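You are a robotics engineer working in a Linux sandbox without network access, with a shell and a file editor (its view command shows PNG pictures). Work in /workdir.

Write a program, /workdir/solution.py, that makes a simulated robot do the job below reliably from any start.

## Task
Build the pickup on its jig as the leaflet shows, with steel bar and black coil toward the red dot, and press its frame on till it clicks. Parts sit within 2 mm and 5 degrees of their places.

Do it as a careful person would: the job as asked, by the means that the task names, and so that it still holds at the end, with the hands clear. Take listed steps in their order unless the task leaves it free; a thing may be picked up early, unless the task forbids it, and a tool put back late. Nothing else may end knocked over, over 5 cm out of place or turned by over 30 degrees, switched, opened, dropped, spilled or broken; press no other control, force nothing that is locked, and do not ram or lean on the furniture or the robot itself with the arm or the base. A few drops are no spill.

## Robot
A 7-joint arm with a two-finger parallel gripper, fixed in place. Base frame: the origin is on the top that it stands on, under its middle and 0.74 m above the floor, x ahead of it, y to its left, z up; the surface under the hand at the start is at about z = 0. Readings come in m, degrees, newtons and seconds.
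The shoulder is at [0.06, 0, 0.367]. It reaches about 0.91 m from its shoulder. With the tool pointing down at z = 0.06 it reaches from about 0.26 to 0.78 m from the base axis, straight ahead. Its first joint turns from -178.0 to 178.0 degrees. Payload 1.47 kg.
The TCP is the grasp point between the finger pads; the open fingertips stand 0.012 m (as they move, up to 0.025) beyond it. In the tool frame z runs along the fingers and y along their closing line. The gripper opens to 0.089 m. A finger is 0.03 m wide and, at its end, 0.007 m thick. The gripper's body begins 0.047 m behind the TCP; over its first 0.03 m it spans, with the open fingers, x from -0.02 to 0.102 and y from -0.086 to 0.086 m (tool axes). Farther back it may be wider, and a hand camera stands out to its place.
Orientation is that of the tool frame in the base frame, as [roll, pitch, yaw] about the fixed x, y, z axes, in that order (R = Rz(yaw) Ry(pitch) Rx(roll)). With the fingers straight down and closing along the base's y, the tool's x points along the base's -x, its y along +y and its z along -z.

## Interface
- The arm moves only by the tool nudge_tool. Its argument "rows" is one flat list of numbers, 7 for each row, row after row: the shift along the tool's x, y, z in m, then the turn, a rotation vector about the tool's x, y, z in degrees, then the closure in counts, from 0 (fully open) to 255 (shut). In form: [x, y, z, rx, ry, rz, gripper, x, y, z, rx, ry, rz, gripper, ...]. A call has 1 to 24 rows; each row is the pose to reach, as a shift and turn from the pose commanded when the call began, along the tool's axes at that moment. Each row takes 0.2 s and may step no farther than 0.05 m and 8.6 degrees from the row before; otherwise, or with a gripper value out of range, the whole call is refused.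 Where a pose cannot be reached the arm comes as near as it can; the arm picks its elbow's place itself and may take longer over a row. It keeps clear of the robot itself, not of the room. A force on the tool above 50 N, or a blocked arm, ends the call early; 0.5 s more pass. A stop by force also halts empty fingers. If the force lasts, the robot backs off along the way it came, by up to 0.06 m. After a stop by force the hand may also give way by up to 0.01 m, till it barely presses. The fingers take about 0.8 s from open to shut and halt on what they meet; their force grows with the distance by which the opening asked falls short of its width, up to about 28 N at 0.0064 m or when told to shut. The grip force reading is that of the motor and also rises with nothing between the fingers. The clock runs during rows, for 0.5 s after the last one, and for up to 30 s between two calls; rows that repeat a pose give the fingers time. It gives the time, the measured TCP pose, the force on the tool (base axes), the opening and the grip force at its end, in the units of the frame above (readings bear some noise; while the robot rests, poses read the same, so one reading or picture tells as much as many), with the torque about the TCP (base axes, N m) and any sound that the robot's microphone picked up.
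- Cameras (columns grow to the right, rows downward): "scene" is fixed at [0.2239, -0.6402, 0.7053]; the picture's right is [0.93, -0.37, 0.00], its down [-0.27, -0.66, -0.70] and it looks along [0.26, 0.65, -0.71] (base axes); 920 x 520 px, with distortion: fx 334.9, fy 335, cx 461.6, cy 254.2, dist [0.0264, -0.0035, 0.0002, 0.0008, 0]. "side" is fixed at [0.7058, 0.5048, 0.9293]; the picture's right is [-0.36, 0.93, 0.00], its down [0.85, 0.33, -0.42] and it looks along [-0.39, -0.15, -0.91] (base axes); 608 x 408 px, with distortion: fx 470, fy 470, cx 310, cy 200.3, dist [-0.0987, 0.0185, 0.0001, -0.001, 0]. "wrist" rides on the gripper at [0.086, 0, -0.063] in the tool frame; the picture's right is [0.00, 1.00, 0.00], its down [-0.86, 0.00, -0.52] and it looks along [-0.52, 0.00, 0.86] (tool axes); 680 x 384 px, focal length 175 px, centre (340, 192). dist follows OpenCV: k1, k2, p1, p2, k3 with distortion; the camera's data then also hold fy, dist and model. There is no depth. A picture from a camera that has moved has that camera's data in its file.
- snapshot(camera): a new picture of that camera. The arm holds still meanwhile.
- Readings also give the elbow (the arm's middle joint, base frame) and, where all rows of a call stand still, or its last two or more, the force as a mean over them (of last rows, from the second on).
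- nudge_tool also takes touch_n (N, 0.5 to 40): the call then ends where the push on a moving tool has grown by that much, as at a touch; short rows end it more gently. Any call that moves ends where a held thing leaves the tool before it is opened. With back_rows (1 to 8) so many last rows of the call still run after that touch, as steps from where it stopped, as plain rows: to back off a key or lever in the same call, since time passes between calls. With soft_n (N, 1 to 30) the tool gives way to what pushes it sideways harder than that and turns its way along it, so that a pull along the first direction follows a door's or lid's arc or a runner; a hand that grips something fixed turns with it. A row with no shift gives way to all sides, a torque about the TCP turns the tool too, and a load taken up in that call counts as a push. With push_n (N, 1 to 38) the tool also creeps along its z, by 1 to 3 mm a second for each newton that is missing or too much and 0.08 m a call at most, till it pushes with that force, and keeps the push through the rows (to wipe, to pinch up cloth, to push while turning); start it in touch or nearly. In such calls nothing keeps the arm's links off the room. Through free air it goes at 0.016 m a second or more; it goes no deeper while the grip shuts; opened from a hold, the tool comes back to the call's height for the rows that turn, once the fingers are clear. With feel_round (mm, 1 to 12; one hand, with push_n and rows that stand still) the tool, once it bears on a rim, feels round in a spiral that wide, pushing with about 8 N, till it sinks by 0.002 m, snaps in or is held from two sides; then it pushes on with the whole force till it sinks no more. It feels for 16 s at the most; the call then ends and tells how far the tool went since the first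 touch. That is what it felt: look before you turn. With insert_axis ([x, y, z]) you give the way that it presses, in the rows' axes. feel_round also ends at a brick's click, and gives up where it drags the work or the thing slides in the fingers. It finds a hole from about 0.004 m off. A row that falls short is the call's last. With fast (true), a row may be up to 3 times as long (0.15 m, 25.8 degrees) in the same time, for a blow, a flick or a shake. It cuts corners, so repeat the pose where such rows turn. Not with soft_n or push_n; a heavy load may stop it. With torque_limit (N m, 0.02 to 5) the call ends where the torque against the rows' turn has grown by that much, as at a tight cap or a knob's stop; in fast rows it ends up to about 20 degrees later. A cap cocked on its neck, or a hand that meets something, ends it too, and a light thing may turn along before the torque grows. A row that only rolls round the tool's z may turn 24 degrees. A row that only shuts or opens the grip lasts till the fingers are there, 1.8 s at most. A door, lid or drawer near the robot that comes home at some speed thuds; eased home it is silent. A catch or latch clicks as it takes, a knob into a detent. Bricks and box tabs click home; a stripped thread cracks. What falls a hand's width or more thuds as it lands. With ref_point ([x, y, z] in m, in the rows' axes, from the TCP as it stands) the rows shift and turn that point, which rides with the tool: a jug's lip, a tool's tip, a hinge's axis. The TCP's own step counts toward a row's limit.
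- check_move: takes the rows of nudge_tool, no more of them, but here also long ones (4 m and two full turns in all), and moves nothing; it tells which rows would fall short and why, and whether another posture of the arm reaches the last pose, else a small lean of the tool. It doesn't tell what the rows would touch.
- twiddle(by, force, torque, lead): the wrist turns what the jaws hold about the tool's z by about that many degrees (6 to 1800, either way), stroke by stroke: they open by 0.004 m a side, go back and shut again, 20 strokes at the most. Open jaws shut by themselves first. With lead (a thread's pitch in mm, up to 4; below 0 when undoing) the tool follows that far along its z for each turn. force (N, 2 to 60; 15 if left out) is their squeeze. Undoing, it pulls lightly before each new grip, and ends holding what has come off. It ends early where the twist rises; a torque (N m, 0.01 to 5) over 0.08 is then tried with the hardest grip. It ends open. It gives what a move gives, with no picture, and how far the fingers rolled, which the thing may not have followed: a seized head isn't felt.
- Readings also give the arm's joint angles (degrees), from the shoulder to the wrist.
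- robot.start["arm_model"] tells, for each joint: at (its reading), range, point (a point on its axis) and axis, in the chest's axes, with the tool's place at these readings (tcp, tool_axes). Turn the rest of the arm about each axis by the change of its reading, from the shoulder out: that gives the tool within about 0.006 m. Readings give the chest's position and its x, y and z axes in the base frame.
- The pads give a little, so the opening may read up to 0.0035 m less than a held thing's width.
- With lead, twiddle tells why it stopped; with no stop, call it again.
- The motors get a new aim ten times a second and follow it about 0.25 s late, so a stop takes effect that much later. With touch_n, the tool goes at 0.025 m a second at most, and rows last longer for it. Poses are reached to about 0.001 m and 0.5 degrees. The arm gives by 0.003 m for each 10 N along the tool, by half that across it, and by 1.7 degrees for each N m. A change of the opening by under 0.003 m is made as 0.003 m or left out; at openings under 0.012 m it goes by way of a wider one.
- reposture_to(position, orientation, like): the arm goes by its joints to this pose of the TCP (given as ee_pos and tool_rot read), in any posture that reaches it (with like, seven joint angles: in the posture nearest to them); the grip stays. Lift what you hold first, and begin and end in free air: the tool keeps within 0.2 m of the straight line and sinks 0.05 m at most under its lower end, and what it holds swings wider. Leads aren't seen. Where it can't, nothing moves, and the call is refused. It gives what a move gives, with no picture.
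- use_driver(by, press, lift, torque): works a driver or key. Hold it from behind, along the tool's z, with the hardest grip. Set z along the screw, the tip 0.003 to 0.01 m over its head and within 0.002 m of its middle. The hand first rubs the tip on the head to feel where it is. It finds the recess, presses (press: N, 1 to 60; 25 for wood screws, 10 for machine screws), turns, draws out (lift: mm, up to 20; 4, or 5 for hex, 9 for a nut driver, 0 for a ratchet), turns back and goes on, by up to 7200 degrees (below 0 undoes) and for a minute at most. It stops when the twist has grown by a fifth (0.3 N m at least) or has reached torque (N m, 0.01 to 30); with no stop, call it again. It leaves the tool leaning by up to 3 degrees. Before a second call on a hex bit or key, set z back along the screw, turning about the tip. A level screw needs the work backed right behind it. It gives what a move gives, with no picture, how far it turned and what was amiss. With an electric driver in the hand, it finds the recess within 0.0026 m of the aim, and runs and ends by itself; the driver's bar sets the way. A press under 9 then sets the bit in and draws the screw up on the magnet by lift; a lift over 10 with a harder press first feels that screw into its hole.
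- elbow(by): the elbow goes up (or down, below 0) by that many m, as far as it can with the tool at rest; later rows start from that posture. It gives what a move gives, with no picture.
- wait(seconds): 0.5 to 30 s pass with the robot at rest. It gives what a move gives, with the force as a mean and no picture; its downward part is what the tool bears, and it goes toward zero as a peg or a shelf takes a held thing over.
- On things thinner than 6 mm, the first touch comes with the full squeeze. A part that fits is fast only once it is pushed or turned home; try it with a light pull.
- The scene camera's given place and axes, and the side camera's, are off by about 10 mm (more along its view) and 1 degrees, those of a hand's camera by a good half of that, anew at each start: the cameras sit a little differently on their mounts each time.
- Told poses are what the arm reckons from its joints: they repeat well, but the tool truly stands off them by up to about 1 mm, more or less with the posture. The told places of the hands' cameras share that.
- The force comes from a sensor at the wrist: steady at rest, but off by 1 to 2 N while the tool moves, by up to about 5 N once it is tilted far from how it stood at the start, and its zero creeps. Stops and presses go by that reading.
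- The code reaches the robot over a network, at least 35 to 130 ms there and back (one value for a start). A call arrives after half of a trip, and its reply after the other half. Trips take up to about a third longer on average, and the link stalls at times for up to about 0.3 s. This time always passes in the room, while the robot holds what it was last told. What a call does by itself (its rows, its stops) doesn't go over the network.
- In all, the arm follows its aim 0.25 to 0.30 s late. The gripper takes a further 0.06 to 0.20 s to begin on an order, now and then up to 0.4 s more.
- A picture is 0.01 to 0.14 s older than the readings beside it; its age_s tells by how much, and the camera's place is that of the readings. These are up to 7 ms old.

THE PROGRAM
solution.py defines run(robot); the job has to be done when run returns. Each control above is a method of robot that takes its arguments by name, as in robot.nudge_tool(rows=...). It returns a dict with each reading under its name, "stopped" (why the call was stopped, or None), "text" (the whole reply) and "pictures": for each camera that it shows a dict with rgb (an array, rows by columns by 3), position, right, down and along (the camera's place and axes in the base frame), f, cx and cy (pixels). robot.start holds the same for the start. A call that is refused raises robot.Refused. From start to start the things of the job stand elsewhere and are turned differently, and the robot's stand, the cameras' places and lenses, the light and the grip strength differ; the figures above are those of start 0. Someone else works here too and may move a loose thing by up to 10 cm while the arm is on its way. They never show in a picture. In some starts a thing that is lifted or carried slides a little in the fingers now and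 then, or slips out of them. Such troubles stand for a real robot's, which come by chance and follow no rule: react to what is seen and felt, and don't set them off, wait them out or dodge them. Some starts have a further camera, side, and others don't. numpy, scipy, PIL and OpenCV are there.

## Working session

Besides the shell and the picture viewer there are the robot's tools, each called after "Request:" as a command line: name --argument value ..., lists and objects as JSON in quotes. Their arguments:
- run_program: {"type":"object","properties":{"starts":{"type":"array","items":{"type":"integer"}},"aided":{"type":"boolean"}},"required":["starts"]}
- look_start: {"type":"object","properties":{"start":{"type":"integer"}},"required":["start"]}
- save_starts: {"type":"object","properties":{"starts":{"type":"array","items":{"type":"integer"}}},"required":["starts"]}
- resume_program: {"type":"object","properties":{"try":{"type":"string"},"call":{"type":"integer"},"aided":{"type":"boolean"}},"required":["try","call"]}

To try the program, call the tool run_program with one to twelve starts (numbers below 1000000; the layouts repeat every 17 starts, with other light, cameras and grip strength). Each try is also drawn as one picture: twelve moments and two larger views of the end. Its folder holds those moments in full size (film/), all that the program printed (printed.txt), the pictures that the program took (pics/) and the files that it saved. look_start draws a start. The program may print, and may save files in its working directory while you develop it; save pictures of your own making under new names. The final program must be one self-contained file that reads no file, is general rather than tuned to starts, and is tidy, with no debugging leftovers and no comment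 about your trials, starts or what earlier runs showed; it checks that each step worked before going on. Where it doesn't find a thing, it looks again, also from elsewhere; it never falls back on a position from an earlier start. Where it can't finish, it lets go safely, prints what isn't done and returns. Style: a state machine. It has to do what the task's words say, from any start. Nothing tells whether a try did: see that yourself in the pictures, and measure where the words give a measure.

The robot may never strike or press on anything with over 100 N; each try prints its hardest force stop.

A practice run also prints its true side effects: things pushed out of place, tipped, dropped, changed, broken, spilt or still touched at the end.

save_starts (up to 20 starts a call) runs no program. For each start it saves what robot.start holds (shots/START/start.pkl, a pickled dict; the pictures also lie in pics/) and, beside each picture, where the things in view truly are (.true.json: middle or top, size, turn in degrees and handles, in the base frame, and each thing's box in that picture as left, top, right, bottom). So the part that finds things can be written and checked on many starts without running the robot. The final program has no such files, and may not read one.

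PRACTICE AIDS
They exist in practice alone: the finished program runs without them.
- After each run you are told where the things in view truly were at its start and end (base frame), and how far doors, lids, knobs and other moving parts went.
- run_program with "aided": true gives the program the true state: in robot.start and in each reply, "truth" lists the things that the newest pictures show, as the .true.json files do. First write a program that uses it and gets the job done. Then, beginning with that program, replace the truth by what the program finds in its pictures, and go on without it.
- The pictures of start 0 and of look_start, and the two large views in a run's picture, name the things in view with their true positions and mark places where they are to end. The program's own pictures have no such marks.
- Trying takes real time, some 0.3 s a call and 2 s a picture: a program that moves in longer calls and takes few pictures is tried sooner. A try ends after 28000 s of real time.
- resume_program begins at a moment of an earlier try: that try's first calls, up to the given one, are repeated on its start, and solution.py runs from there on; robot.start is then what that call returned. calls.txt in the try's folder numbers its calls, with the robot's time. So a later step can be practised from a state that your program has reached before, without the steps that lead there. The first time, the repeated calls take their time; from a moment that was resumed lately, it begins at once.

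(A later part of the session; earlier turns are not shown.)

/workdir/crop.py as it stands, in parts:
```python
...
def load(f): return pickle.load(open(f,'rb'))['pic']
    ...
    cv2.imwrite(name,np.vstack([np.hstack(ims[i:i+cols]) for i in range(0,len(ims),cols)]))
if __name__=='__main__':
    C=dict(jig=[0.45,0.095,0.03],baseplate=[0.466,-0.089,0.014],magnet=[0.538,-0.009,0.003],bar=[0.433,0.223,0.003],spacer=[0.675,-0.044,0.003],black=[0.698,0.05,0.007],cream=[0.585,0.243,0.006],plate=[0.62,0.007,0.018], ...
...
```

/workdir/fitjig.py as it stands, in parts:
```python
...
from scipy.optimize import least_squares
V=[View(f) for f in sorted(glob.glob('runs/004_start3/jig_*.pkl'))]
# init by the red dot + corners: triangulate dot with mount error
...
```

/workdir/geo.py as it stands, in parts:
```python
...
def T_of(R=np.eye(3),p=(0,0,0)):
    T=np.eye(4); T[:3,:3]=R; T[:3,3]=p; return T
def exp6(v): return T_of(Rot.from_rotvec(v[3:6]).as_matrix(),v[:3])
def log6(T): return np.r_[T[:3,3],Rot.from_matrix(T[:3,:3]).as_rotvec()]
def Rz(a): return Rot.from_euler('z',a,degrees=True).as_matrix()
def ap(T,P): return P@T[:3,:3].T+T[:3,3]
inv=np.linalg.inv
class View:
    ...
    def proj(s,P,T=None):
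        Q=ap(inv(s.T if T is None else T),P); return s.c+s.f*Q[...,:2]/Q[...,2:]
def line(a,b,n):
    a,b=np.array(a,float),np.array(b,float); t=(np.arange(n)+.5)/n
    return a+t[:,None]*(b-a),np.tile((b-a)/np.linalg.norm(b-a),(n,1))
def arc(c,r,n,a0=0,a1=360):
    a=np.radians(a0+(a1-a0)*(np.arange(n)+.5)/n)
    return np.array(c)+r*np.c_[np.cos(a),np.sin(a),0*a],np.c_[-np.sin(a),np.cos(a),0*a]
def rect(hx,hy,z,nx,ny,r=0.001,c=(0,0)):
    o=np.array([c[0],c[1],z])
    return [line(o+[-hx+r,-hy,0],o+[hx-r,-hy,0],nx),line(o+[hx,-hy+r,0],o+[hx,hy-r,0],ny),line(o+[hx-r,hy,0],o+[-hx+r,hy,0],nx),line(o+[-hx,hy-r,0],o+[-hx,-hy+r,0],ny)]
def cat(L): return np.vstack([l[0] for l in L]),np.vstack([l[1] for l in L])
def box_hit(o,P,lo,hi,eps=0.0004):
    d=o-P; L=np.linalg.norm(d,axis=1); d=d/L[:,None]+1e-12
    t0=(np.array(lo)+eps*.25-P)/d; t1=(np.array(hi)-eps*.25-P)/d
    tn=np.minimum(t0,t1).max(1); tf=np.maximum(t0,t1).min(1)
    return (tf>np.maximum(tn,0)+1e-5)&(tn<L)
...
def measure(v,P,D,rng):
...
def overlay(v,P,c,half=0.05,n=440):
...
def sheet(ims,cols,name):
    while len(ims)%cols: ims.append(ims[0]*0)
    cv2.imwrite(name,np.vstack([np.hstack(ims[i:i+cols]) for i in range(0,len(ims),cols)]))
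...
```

View /workdir/v/a.png

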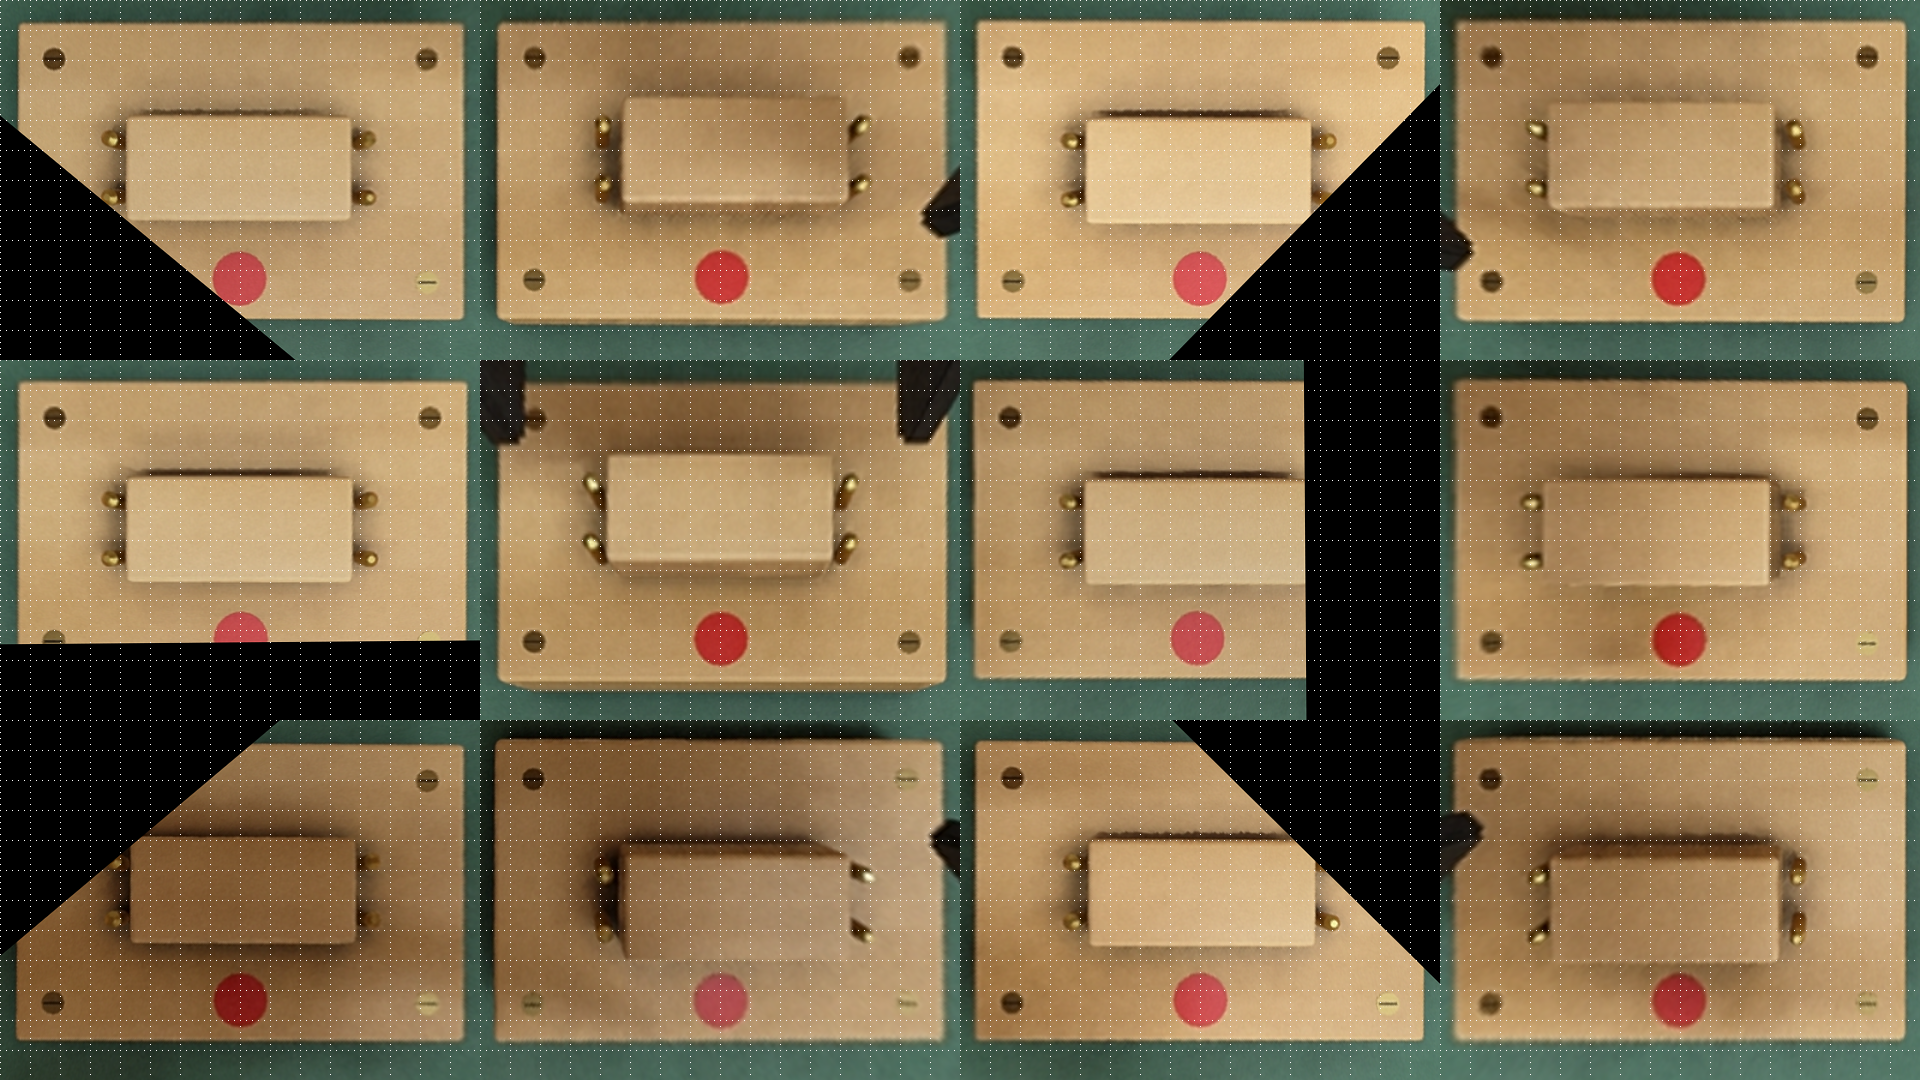

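```bash
cd /workdir; cat > ba.py <<'E'
from geo import *
def ba(V,model,par,free,T,mount,dofs=(0,1,5),fit_mount=False,view_sig=(0.0003,0.001),ranges=(4,3,2,1.5,1.2,1.2),verbose=True):
    """model(par,cam_in_model)->P,D,vis"""
    par=dict(par); dv=np.zeros((len(V),6))
    def cam(i,m,d): return V[i].T0@m@exp6(d)
    for rng in ranges:
        nf=len(free); N=nf+6+6+6*len(V); H=np.zeros((N,N)); b=np.zeros(N); allr=[]
        for i,v in enumerate(V):
            v.T=cam(i,mount,dv[i]); o=ap(inv(T),v.T[:3,3])
            P,D,vis=model(par,o); q,n,w=measure(v,ap(T,P),D@T[:3,:3].T,rng); w=w*vis
            f=lambda P_,T_,C_:((v.proj(ap(T_,P_),C_)-q)*n).sum(1)
            r=f(P,T,v.T); J=np.zeros((len(P),N)); e=1e-6
            for k,name in enumerate(free):
                p2=dict(par); p2[name]+=e*1000; J[:,k]=(f(model(p2,o)[0],T,v.T)-r)/e
            for k in range(6):
                d=np.zeros(6); d[k]=e
                if k in dofs: J[:,nf+k]=(f(P,T@exp6(d),v.T)-r)/e
                jc=(f(P,T,v.T@exp6(d))-r)/e
                if fit_mount: J[:,nf+6+k]=jc
                J[:,nf+12+6*i+k]=jc
            W=w/(1+(r/(0.25*rng))**2)/0.3**2
            H+=J.T@(J*W[:,None]); b+=J.T@(W*r); allr.append(r[w>0.2])
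        pr=np.r_[np.full(nf,1/0.003**2),np.full(12,1/0.02**2),np.tile(np.repeat(1/np.array(view_sig)**2,3),len(V))]
        b[nf+12:]+=pr[nf+12:]*dv.ravel()
        x=-np.linalg.solve(H+np.diag(pr),b)
        for k,name in enumerate(free): par[name]+=x[k]*1000
        T=T@exp6(x[nf:nf+6]); mount=mount@exp6(x[nf+6:nf+12]); dv+=x[nf+12:].reshape(-1,6)
    for i,v in enumerate(V): v.T=cam(i,mount,dv[i])
    allr=np.concatenate(allr)
    if verbose: print('mad px',np.median(np.abs(allr)).round(3),len(allr),{k:round(float(par[k]),2) for k in free},'pos',(T[:3,3]*1000).round(2),'eul',Rot.from_matrix(T[:3,:3]).as_euler('xyz',degrees=True).round(2))
    return par,T,mount,dv
def jig(par,o):
    p={k:v/1000 for k,v in par.items()}
    L=rect(p['hx'],p['hy'],0,24,16,0.003)+[arc((0,p['dy'],p['dz']),p['dr'],24)]
    for sx in(-1,1):
        for sy in(-1,1): L.append(arc((sx*p['sx'],sy*p['sy'],p['sz']),p['sr'],10))
    L+=rect(p['bx'],p['by'],p['bz'],16,8,0.002,(p['bcx'],p['bcy']))
    L+=rect(p['hx'],p['hy'],-p['h'],12,8,0.003)
    P,D=cat(L)
    vis=~box_hit(o,P,[-p['hx'],-p['hy'],-p['h']],[p['hx'],p['hy'],0])&~box_hit(o,P,[-p['bx'],-p['by'],0],[p['bx'],p['by'],p['bz']])
    return P,D,vis
if __name__=='__main__':
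    V=[View(f) for f in sorted(glob.glob('runs/004_start3/jig_*.pkl'))]
    mount=exp6(np.array([-0.0065,-0.0013,-0.0014,-0.0035,0.0132,0.0074]))
    par=dict(hx=74.5,hy=49.5,dy=-36,dz=0,dr=9,sx=62.5,sy=37,sz=0,sr=3.7,bx=33,by=15.5,bz=12,bcx=0,bcy=0,h=18)
    T=T_of(p=[0.451,0.0965,0.0114])
    par,T,mount,dv=ba(V,jig,par,list(par),T,mount,dofs=(0,1,2,3,4,5),fit_mount=True,ranges=(5,4,3,3,2,2,1.5,1.2,1.2,1.2),view_sig=(0.0005,0.002))
    print(log6(mount).round(4))
    for v,d in zip(V,dv): print(v.name,(v.T[:3,:3]@d[:3]*1000).round(2),np.degrees(v.T[:3,:3]@d[3:]).round(2))
    ims=[]
    for v in V[:8]:
        P,D,vis=jig(par,ap(inv(T),v.T[:3,3])); ims.append(overlay(v,ap(T,P[vis]),T[:3,3],0.09))
    sheet(ims,4,'v/a.png')
    pickle.dump((par,T,mount),open('jigfit.pkl','wb'))
E
python3 ba.py
```

```text
mad px 0.119 2339 {'hx': 75.47, 'hy': 50.18, 'dy': -36.26, 'dz': 1.18, 'dr': 8.98, 'sx': 62.54, 'sy': 37.31, 'sz': 1.28, 'sr': 3.7, 'bx': 34.09, 'by': 15.98, 'bz': 12.05, 'bcx': 0.05, 'bcy': -0.01, 'h': 19.7} pos [450.84  96.94  23.59] eul [-0.14 -0.01 -0.22]
[-0.0071  0.0055 -0.013  -0.0029  0.0174  0.0117]
jig_-130_0 [0.27 0.08 0.65] [ 0.02 -0.04 -0.05]
jig_-130_1 [-0.42 -0.35  0.32] [-0.04  0.01  0.01]
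jig_-45_0 [ 0.03 -0.03  0.18] [ 0.07  0.01 -0.03]
jig_-45_1 [ 0.29  0.38 -0.37] [-0.06  0.03  0.06]
jig_-90_0 [-0.22  0.09  0.04] [0.02 0.02 0.05]
jig_-90_1 [-0.25  0.35  0.22] [-0.09  0.04  0.09]
jig_0_0 [ 0.52 -0.24  0.4 ] [ 0.1  -0.07 -0.09]
jig_0_1 [-0.13  0.16 -0.35] [-0.01  0.01 -0.  ]
jig_130_0 [-0.14  0.11  0.33] [0.02 0.03 0.06]
jig_130_1 [-0.29 -0.27 -0.59] [ 0.04 -0.16  0.03]
jig_45_0 [-0.27 -0.1  -0.18] [0.1  0.03 0.01]
jig_45_1 [ 0.12  0.08 -0.53] [-0.03  0.03 -0.05]
jig_90_0 [-0.16 -0.11  0.04] [ 0.03  0.05 -0.01]
jig_90_1 [ 0.65 -0.16 -0.17] [-0.09 -0.05 -0.08]
```

```bash
cd /workdir; cat > t1.py <<'E'
from ba import *
import geo
V=[View(f) for f in sorted(glob.glob('runs/004_start3/jig_*.pkl'))]
par0,T0,mount0=pickle.load(open('jigfit.pkl','rb'))
for f in (173,174,175.1,176,177,178):
    for v in V: v.f=f
    par,T,mount,dv=ba(V,jig,par0,list(par0),T0,mount0,dofs=(0,1,2,3,4,5),fit_mount=True,ranges=(3,2,1.5,1.2,1.2,1.2),view_sig=(0.0005,0.002))
    print(f,log6(mount).round(4),dv[:,:3].std().round(5),np.degrees(dv[:,3:].std()).round(3))
E
python3 t1.py
```

```text
mad px 0.132 2327 {'hx': 75.72, 'hy': 50.29, 'dy': -36.35, 'dz': 1.04, 'dr': 9.02, 'sx': 62.78, 'sy': 37.41, 'sz': 1.21, 'sr': 3.71, 'bx': 34.19, 'by': 15.99, 'bz': 11.96, 'bcx': 0.04, 'bcy': 0.01, 'h': 20.68} pos [450.88  96.92  30.74] eul [-0.11  0.   -0.26]
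173 [-0.0071  0.0095 -0.0181 -0.0008  0.0172  0.0123] 0.00031 0.06
mad px 0.121 2326 {'hx': 75.6, 'hy': 50.24, 'dy': -36.3, 'dz': 1.1, 'dr': 9.0, 'sx': 62.67, 'sy': 37.36, 'sz': 1.24, 'sr': 3.7, 'bx': 34.14, 'by': 15.98, 'bz': 12.01, 'bcx': 0.04, 'bcy': 0.0, 'h': 20.25} pos [450.86  96.92  27.08] eul [-0.13 -0.   -0.24]
174 [-0.0071  0.0075 -0.0155 -0.0017  0.0173  0.0121] 0.0003 0.056
mad px 0.119 2338 {'hx': 75.47, 'hy': 50.18, 'dy': -36.25, 'dz': 1.17, 'dr': 8.98, 'sx': 62.54, 'sy': 37.31, 'sz': 1.28, 'sr': 3.7, 'bx': 34.09, 'by': 15.98, 'bz': 12.05, 'bcx': 0.05, 'bcy': -0.0, 'h': 19.71} pos [450.85  96.94  24.48] eul [-0.14 -0.01 -0.22]
175.1 [-0.0071  0.006  -0.0137 -0.0029  0.0174  0.0118] 0.0003 0.056
mad px 0.119 2339 {'hx': 75.36, 'hy': 50.13, 'dy': -36.21, 'dz': 1.22, 'dr': 8.97, 'sx': 62.44, 'sy': 37.26, 'sz': 1.3, 'sr': 3.69, 'bx': 34.05, 'by': 15.97, 'bz': 12.07, 'bcx': 0.05, 'bcy': -0.0, 'h': 19.32} pos [450.84  96.94  23.4 ] eul [-0.14 -0.01 -0.22]
176 [-0.0071  0.0053 -0.0132 -0.0038  0.0175  0.0117] 0.0003 0.057
mad px 0.123 2339 {'hx': 75.22, 'hy': 50.05, 'dy': -36.15, 'dz': 1.26, 'dr': 8.95, 'sx': 62.31, 'sy': 37.2, 'sz': 1.31, 'sr': 3.68, 'bx': 34.0, 'by': 15.96, 'bz': 12.09, 'bcx': 0.05, 'bcy': -0.01, 'h': 18.86} pos [450.84  96.94  22.42] eul [-0.15 -0.02 -0.22]
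177 [-0.0071  0.0047 -0.0128 -0.0047  0.0176  0.0116] 0.0003 0.063
mad px 0.13 2341 {'hx': 75.09, 'hy': 49.98, 'dy': -36.09, 'dz': 1.3, 'dr': 8.94, 'sx': 62.19, 'sy': 37.15, 'sz': 1.32, 'sr': 3.67, 'bx': 33.94, 'by': 15.94, 'bz': 12.1, 'bcx': 0.05, 'bcy': -0.01, 'h': 18.39} pos [450.83  96.93  20.65] eul [-0.17 -0.02 -0.21]
178 [-0.0071  0.0036 -0.0117 -0.0055  0.0177  0.0114] 0.0003 0.07
```

```bash
cd /workdir; cat > fitparts.py <<'E'
from ba import *
import sys
V=[View(f) for f in sorted(glob.glob('runs/004_start3/jig_*.pkl'))]
par0,T0,mount0=pickle.load(open('jigfit.pkl','rb'))
dz=0.0200-T0[2,3]; T0[2,3]+=dz
mount0=inv(V[0].T0)@T_of(p=[0,0,dz])@V[0].T0@mount0
par0.update(hx=75,hy=50,bcx=0,bcy=0)
par,TJ,mount,dv=ba(V,jig,par0,[k for k in par0 if k not in('hx','hy','bcx','bcy')],T0,mount0,dofs=(0,1,5),fit_mount=True,ranges=(3,2,1.5,1.2,1.2,1.2),view_sig=(0.0005,0.002))
print(log6(mount).round(4))
pickle.dump((par,TJ,mount),open('jigfit2.pkl','wb'))
def mm(par): return {k:v/1000 for k,v in par.items()}
def magnet(par,o):
    p=mm(par); P,D=cat(rect(p['hx'],p['hy'],0,16,4,0.0007)); return P,D,np.ones(len(P))
def bar(par,o):
    p=mm(par); L=[]
    for s in(-1,1):
        L+=[arc((s*p['px'],0,0),p['pr'],8),line((s*p['hx'],-p['hy']+.0007,0),(s*p['hx'],p['hy']-.0007,0),4)]
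        for t in(-1,1): L+=[line((s*(p['wx']+.001),t*p['hy'],0),(s*(p['hx']-.001),t*p['hy'],0),8)]
        L+=[line((-.002,s*p['wy'],0),(.002,s*p['wy'],0),3)]
        for t in(-1,1): L+=[line((s*p['wx'],t*.0022,0),(s*p['wx'],t*.003,0),1)]
    P,D=cat(L); return P,D,np.ones(len(P))
def coil(par,o):
    p=mm(par); hx,hy,r1,r2=p['hx'],p['hy'],p['r1'],p['r2']; L=[]
    for t in(-1,1):
        L+=[line((-hx+r1,t*hy,0),(hx-r2,t*hy,0),14),arc((hx-r2,t*(hy-r2),0),r2,5,0,t*90),arc((-hx+r1,t*(hy-r1),0),r1,7,180,180-t*90),arc((t*p['px'],0,0),p['pr'],8)]
    L+=[line((hx,-hy+r2,0),(hx,hy-r2,0),4)]
    for k in range(6): L+=[arc((p['cx']+(k-2.5)*p['sp'],0,p['sz']),p['sr'],8)]
    P,D=cat(L); return P,D,np.ones(len(P))
def plate(par,o):
    p=mm(par); L=rect(p['hx'],p['hy'],0,16,10,0.003)
    for k in range(6): L+=[arc(((k-2.5)*p['sp'],p['sy'],0),p['sr'],10)]
    P,D=cat(L); return P,D,np.ones(len(P))
def frame(par,o):
    p=mm(par); L=rect(p['hx'],p['hy'],0,16,10,0.003)+rect(p['ix'],p['iy'],0,16,10,0.003)
    P,D=cat(L); return P,D,np.ones(len(P))
def base(par,o):
    p=mm(par); L=rect(p['hx'],p['hy'],0,16,10,0.004)
    for s in(-1,1): L+=[line((s*p['fx'],-p['fy']+.001,p['fz']),(s*p['fx'],p['fy']-.001,p['fz']),5)]+[line((s*.038,t*p['fy'],p['fz']),(s*.0425,t*p['fy'],p['fz']),3) for t in(-1,1)]
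    P,D=cat(L); return P,D,~box_hit(o,P,[-p['hx'],-p['hy'],-.002],[p['hx'],p['hy'],0])
J=dict(magnet=(magnet,dict(hx=29,hy=5),[0.538,-0.009,0.006],174),
 spacer=(bar,dict(hx=29,hy=3.7,px=20,pr=1.5,wx=3.6,wy=1.6),[0.675,-0.044,0.006],-89),
 bar=(bar,dict(hx=29,hy=3.7,px=20,pr=1.5,wx=3.6,wy=1.6),[0.433,0.223,0.006],154),
 cream=(coil,dict(hx=32,hy=9,r1=8.5,r2=5,px=20,pr=1.4,cx=0,sp=10,sr=2.3,sz=0),[0.585,0.243,0.011],-19),
 black=(coil,dict(hx=32,hy=9,r1=8.5,r2=5,px=20,pr=1.4,cx=0,sp=10,sr=2.1,sz=3.5),[0.698,0.05,0.011],139),
 plate=(plate,dict(hx=34,hy=18.5,sp=10,sy=-9,sr=2.6),[0.62,0.007,0.019],0),
 frame=(frame,dict(hx=36.5,hy=21,ix=32,iy=16.5),[0.323,-0.078,0.024],-122),
 baseplate=(base,dict(hx=36.5,hy=21,fx=43.5,fy=6,fz=-11),[0.466,-0.089,0.013],49))
out={}; ims=[]
for k,(m,par,c,yaw) in J.items():
    V=[View(f) for f in sorted(glob.glob(f'runs/004_start3/{k}_*.pkl'))]
    print(k,c,yaw)
    best=None
    for fl in ([0,180] if m is coil else [0]):
        p1,T,_,dv=ba(V,m,par,[],T_of(Rz(yaw+fl),c),mount,dofs=(0,1,2,5),ranges=(4,3,2),view_sig=(0.0005,0.001),verbose=fl==180 or m is coil)
        p1,T,_,dv=ba(V,m,par,list(par),T,mount,dofs=(0,1,2,5),ranges=(2,1.5,1.5,1.2,1.2),view_sig=(0.0005,0.001))
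        if fl==0: out[k]=(p1,T,[v.T for v in V])
    p1,T,Ts=out[k]
    for i in (0,len(V)-1):
        v=V[i]; v.T=Ts[i]; P,D,vis=m(p1,ap(inv(T),v.T[:3,3])); ims.append(overlay(v,ap(T,P[vis>0]),T[:3,3],0.045,400))
sheet(ims,4,'v/a.png'); pickle.dump(out,open('partfit.pkl','wb'))
E
python3 fitparts.py
```

```text
mad px 0.129 2337 {'dy': -36.08, 'dz': 1.16, 'dr': 8.94, 'sx': 62.18, 'sy': 37.13, 'sz': 1.28, 'sr': 3.68, 'bx': 33.92, 'by': 15.9, 'bz': 11.95, 'h': 19.08} pos [450.9   96.92  20.  ] eul [-0.14 -0.01 -0.16]
[-0.0071  0.0035 -0.0093 -0.0034  0.018   0.0109]
magnet [0.538, -0.009, 0.006] 174
mad px 0.131 552 {'hx': 29.07, 'hy': 5.03} pos [539.04  -9.27   6.42] eul [  0.     0.   173.74]
spacer [0.675, -0.044, 0.006] -89
mad px 0.084 924 {'hx': 29.22, 'hy': 3.89, 'px': 20.07, 'pr': 1.44, 'wx': 3.59, 'wy': 1.63} pos [675.84 -44.19   7.02] eul [  0.     0.   -89.18]
bar [0.433, 0.223, 0.006] 154
mad px 0.093 198 {'hx': 29.48, 'hy': 3.88, 'px': 20.27, 'pr': 1.3, 'wx': 3.6, 'wy': 1.6} pos [434.1  223.68   5.62] eul [  0.     0.   153.94]
cream [0.585, 0.243, 0.011] -19
mad px 0.277 360 {} pos [586.09 242.    14.09] eul [  0.     0.   -19.06]
mad px 0.067 360 {'hx': 33.59, 'hy': 9.31, 'r1': 4.71, 'r2': 9.34, 'px': 19.93, 'pr': 1.29, 'cx': 0.01, 'sp': 9.96, 'sr': 2.21, 'sz': 0.18} pos [586.28 242.71  12.67] eul [  0.     0.   -19.13]
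mad px 0.284 360 {} pos [586.17 240.98  16.06] eul [  0.     0.   160.94]
mad px 0.073 360 {'hx': 33.71, 'hy': 9.32, 'r1': 9.57, 'r2': 4.98, 'px': 19.93, 'pr': 1.29, 'cx': -0.02, 'sp': 9.96, 'sr': 2.21, 'sz': 0.17} pos [586.28 242.7   12.68] eul [  0.     0.   160.87]
black [0.698, 0.05, 0.011] 139
mad px 0.405 1451 {} pos [698.93  49.94  11.89] eul [  0.     0.   138.68]
mad px 0.245 1514 {'hx': 33.43, 'hy': 9.03, 'r1': 4.5, 'r2': 9.13, 'px': 19.78, 'pr': 1.61, 'cx': -0.32, 'sp': 10.05, 'sr': 2.05, 'sz': 2.74} pos [698.85  50.13  12.17] eul [  0.     0.   138.66]
mad px 0.432 1486 {} pos [698.97  49.96  13.07] eul [  0.     0.   -41.27]
mad px 0.236 1521 {'hx': 33.58, 'hy': 9.02, 'r1': 9.35, 'r2': 4.5, 'px': 19.82, 'pr': 1.6, 'cx': 0.32, 'sp': 10.07, 'sr': 2.04, 'sz': 2.79} pos [698.86  50.11  12.24] eul [  0.     0.   -41.34]
plate [0.62, 0.007, 0.019] 0
mad px 0.117 1546 {'hx': 33.97, 'hy': 18.54, 'sp': 10.05, 'sy': -9.57, 'sr': 2.54} pos [621.01   6.9   19.69] eul [ 0.    0.   -0.16]
frame [0.323, -0.078, 0.024] -122
mad px 0.105 1178 {'hx': 36.59, 'hy': 21.15, 'ix': 31.41, 'iy': 15.84} pos [323.86 -78.08  25.16] eul [   0.      0.   -122.07]
baseplate [0.466, -0.089, 0.013] 49
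mad px 0.137 979 {'hx': 36.6, 'hy': 21.13, 'fx': 43.63, 'fy': 6.03, 'fz': -6.58} pos [467.01 -89.71   8.95] eul [ 0.    0.   48.82]
```

```bash
cd /workdir; python3 - <<'E'
import pickle,cv2,numpy as np
from scipy.spatial.transform import Rotation as Rot
from geo import *
par,TJ,mount=pickle.load(open('jigfit2.pkl','rb'))
R=Rz(-2)
n=R@np.array([0,-0.891,0.454]); up=R@np.array([0,0.454,0.891]); ex=R@np.array([1.,0,0]); c=np.array([0.430,0.371,0.133])
ims=[]
for k,(u0,v0) in [(1,(-0.15,-0.005)),(8,(-0.15,-0.005)),(2,(-0.05,-0.005)),(7,(-0.05,-0.005)),(1,(-0.135,0.028)),(3,(0.05,-0.005))]:
    v=View(f'runs/003_start3/l{k}.pkl'); v.T=v.T0@mount
    U,V=np.meshgrid(np.linspace(u0-.03,u0+.03,600),np.linspace(v0+.03,v0-.03,600))
    uv=v.proj(c+U[...,None]*ex+V[...,None]*up).astype(np.float32)
    ims.append(cv2.remap(v.rgb,uv[...,0],uv[...,1],cv2.INTER_LANCZOS4)[...,::-1])
sheet(ims,3,'v/a.png')
E
```

```text
(no output)
```

View /workdir/v/a.png

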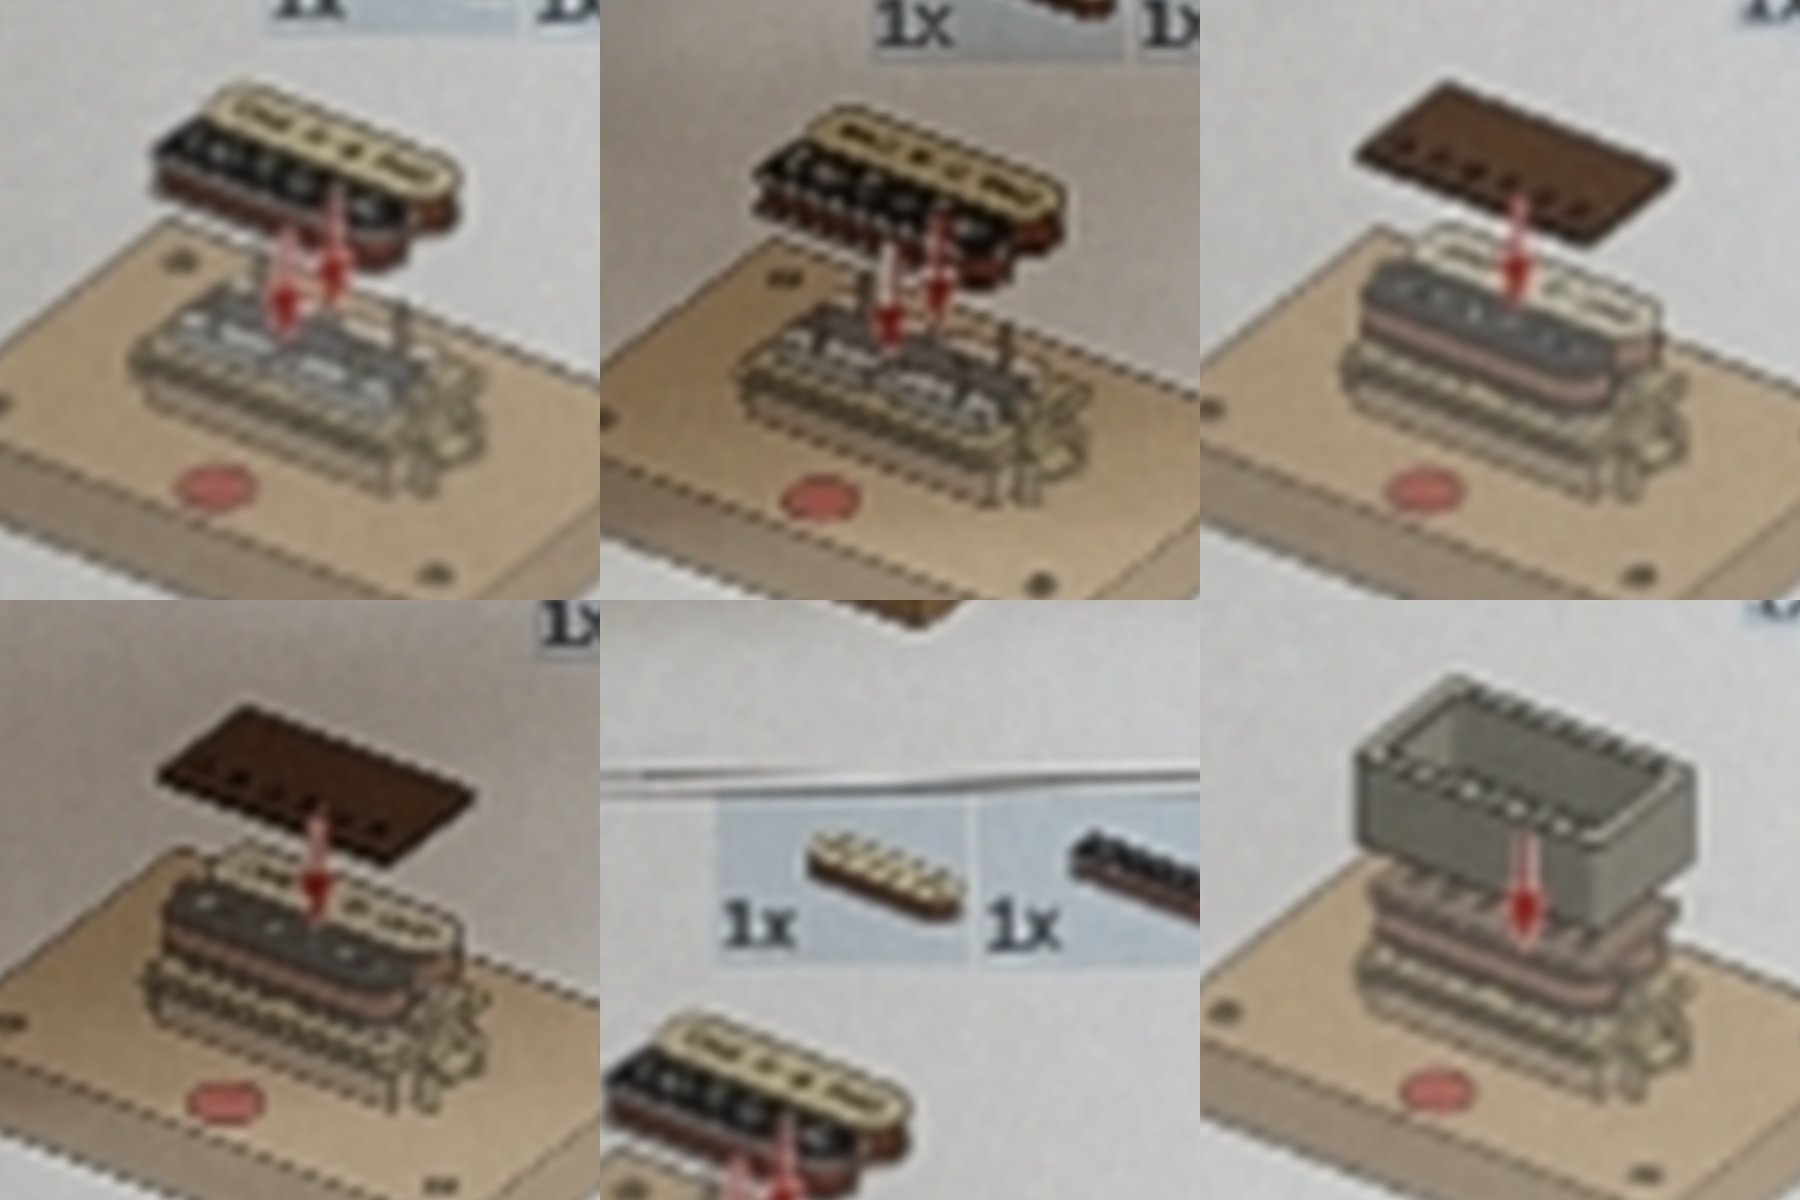

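```bash
cd /workdir
cat > lib0.py <<'E'
import numpy as np, pickle, cv2, time
from scipy.spatial.transform import Rotation as Rot
def R_of(r): return Rot.from_euler('xyz', r['tool_rot'], degrees=True).as_matrix()
def down(yaw,pitch=0,roll=0):
    c,s=np.cos(np.radians(yaw)),np.sin(np.radians(yaw))
    return np.array([[c,s,0],[s,-c,0],[0,0,-1.]])@Rot.from_euler('yx',[pitch,roll],degrees=True).as_matrix()
class Arm:
    def __init__(s,robot):
        s.r=robot; s.last=robot.start; s.g=0; s.sync()
    def sync(s): s.p=np.array(s.last['ee_pos']); s.R=R_of(s.last)
    def rows(s,p,R,g,step=0.045,ang=8.0):
        d=s.R.T@(np.array(p)-s.p); w=Rot.from_matrix(s.R.T@R).as_rotvec(degrees=True)
        n=int(max(1,np.ceil(np.linalg.norm(d)/step),np.ceil(np.linalg.norm(w)/ang)))
        return [[*(d*k/n),*(w*k/n),g] for k in range(1,n+1)]
    def go(s,p,R=None,g=None,step=0.045,**kw):
        R=s.R if R is None else R
        if g is not None: s.g=g
        while True:
            rows=s.rows(p,R,s.g,step); part=rows[:24]
            s.last=s.r.nudge_tool(rows=[float(x) for r in part for x in r],**kw)
            if s.last['stopped']:
                if not kw: print('STOP',s.last['text'])
                s.sync(); return False
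            s.p=s.p+s.R@np.array(part[-1][:3]); s.R=s.R@Rot.from_rotvec(part[-1][3:6],degrees=True).as_matrix()
            if len(rows)<=24: break
        e=np.array(s.last['ee_pos'])-s.p
        if np.linalg.norm(e)>0.003:
            print('ERR',e,s.last['text']); s.sync()
        return True
    def snap(s,name,cam='wrist'):
        r=s.r.snapshot(camera=cam)
        pic=r['pictures'][cam]
        pic={k:pic[k] for k in pic}
        pickle.dump(dict(pic=pic,read={**{k:v for k,v in s.last.items() if k!='pictures'},'cmd':(s.p,s.R)}),open(name+'.pkl','wb'))
        return r
    def repose(s,p,R):
        az=np.degrees(np.arctan2(p[1],p[0]-0.06)); h=np.degrees(np.arctan2(R[1,0],R[0,0]))
        j7=(az-h+180)%360-180
        s.last=s.r.reposture_to(position=[float(x) for x in p],orientation=[float(x) for x in Rot.from_matrix(R).as_euler('xyz',degrees=True)],like=[az,0,0,120,0,60,j7])
        s.sync()
    def show(s,tag):
        l=s.last; print(tag,l['t'],l['ee_pos'],l['tool_rot'],'F',l['contact_force'],'gap',l['finger_gap'],l['gripper_force'],'q',l['joint angles'],l['stopped'])
E
cat lib0.py > solution.py; cat >> solution.py <<'E'
def run(robot):
    a=Arm(robot)
    a.repose([0.43,0.05,0.25],down(0))
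    a.go([0.46,0.097,0.07],down(0)); a.show('jig')
    for g in (0,30,60,90,120,150,180,210,225,240,255):
        a.go(a.p,g=g); a.show(f'g{g}'); a.snap(f'fing{g}')
    a.go([0.55,-0.17,0.07],down(0))
    for g in (255,225,200,150,100,50,0):
        a.go([0.55,-0.17,0.04],g=g)
        a.go([0.55,-0.17,0.0],step=0.002,touch_n=2); a.show(f'touch{g}')
        if g==255: print(a.last['text'])
        a.last=robot.wait(seconds=0.5); a.show('   wait')
    for g,pi,ro in ((255,20,0),(255,-20,0),(255,-45,0),(255,-60,0),(255,0,30),(60,0,10)):
        a.go([0.55,-0.17,0.07]);a.go([0.55,-0.17,0.045],down(-90,pi,ro),g=g)
        a.go([0.55,-0.17,0.0],step=0.002,touch_n=2); a.show(f'touch{g} {pi} {ro}')
        a.snap(f'side{g}_{pi}_{ro}','side')
    a.go([0.55,-0.17,0.1]); a.go([0.4,-0.1,0.1],down(0))
    for p in ([0.3,0,0.03],[0.27,0,0.03],[0.24,0,0.03],[0.21,0,0.03],[0.186,-0.128,0.03],[0.15,-0.2,0.03],[0.78,0,0.03],[0.81,0,0.03],[0.84,0,0.03],[0.582,0.526,0.03]):
        for h in (0,90,-90):
            r=robot.check_move(rows=[float(x) for x in a.rows(p,down(h),0,9,900)[-1]]); print(p,h,r['text'])
E
```

```text
(no output)
```

Request:
run_program --starts '[3]' --aided true

```text
start 3: the program ran to its end; ended at 99 s after 102 calls; force stops 1, the hardest at 52 N; side effects: none; picture: runs/006_start3/film.png
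truly, at the start (base frame, m): brass baseplate middle [0.466, -0.089, 0.014], turned 49.0 degrees; bar magnet middle [0.538, -0.009, 0.003], turned 174.0 degrees; steel keeper bar middle [0.433, 0.223, 0.003], turned 154.0 degrees; maple spacer middle [0.675, -0.044, 0.003], turned -89.0 degrees; black coil middle [0.698, 0.05, 0.007], turned 139.0 degrees; cream coil middle [0.585, 0.243, 0.006], turned -19.0 degrees; walnut face plate middle [0.62, 0.007, 0.018], turned 0.0 degrees; nickel pickup frame middle [0.323, -0.078, 0.012], turned -122.0 degrees; leaflet middle [0.431, 0.4, 0.133], turned -2.0 degrees
truly, at the end (base frame, m): brass baseplate middle [0.466, -0.089, 0.014], turned 49.0 degrees; bar magnet middle [0.538, -0.009, 0.003], turned 174.0 degrees; steel keeper bar middle [0.433, 0.223, 0.003], turned 154.0 degrees; maple spacer middle [0.675, -0.044, 0.003], turned -89.0 degrees; black coil middle [0.698, 0.05, 0.007], turned 139.0 degrees; cream coil middle [0.585, 0.243, 0.006], turned -19.0 degrees; walnut face plate middle [0.62, 0.007, 0.018], turned 0.0 degrees; nickel pickup frame middle [0.323, -0.078, 0.012], turned -122.0 degrees
; it does with the tool turned by [0.0, 30.0, 0.0] degrees about the base axes)
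[0.186, -0.128, 0.03] -90 would fall short: row 1 (row 1: the arm would meet the robot's body; short by 0.034 m and 13.0 degrees; no clear posture reaches the last pose from here; it does with the tool turned by [0.0, 30.0, 0.0] degrees about the base axes)
[0.15, -0.2, 0.03] 0 every row is in reach
[0.15, -0.2, 0.03] 90 every row is in reach
[0.15, -0.2, 0.03] -90 every row is in reach
[0.78, 0, 0.03] 0 every row is in reach
[0.78, 0, 0.03] 90 every row is in reach
[0.78, 0, 0.03] -90 every row is in reach
[0.81, 0, 0.03] 0 would fall short: row 1 (row 1: the arm is stretched; short by 0.034 m and 0.0 degrees; no clear posture reaches the last pose from here; it does with the tool turned by [0.0, -30.0, 0.0] degrees about the base axes)
[0.81, 0, 0.03] 90 would fall short: row 1 (row 1: the arm is stretched; short by 0.034 m and 7.0 degrees; no clear posture reaches the last pose from here; it does with the tool turned by [0.0, -30.0, 0.0] degrees about the base axes)
[0.81, 0, 0.03] -90 would fall short: row 1 (row 1: the arm is stretched; short by 0.034 m and 7.0 degrees; no clear posture reaches the last pose from here; it does with the tool turned by [0.0, -30.0, 0.0] degrees about the base axes)
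[0.84, 0, 0.03] 0 would fall short: row 1 (row 1: the arm is stretched; short by 0.064 m and 0.0 degrees; no clear posture reaches the last pose from here)
[0.84, 0, 0.03] 90 would fall short: row 1 (row 1: the arm is stretched; short by 0.064 m and 12.0 degrees; no clear posture reaches the last pose from here)
[0.84, 0, 0.03] -90 would fall short: row 1 (row 1: the arm is stretched; short by 0.064 m and 12.0 degrees; no clear posture reaches the last pose from here)
[0.582, 0.526, 0.03] 0 would fall short: row 1 (row 1: the arm is stretched; short by 0.027 m and 0.0 degrees; no clear posture reaches the last pose from here; it does with the tool turned by [21.0, -21.0, 0.0] degrees about the base axes)
[0.582, 0.526, 0.03] 90 would fall short: row 1 (row 1: the arm is stretched; short by 0.027 m and 4.0 degrees; no clear posture reaches the last pose from here; it does with the tool turned by [21.0, -21.0, 0.0] degrees about the base axes)
[0.582, 0.526, 0.03] -90 would fall short: row 1 (row 1: the arm is stretched; short by 0.028 m and 4.0 degrees; no clear posture reaches the last pose from here; it does with the tool turned by [21.0, -21.0, 0.0] degrees about the base axes)
```

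```bash
cd /workdir; cut -c1-260 runs/005_start3/printed.txt
```

```text
cut: runs/005_start3/printed.txt: No such file or directory
```

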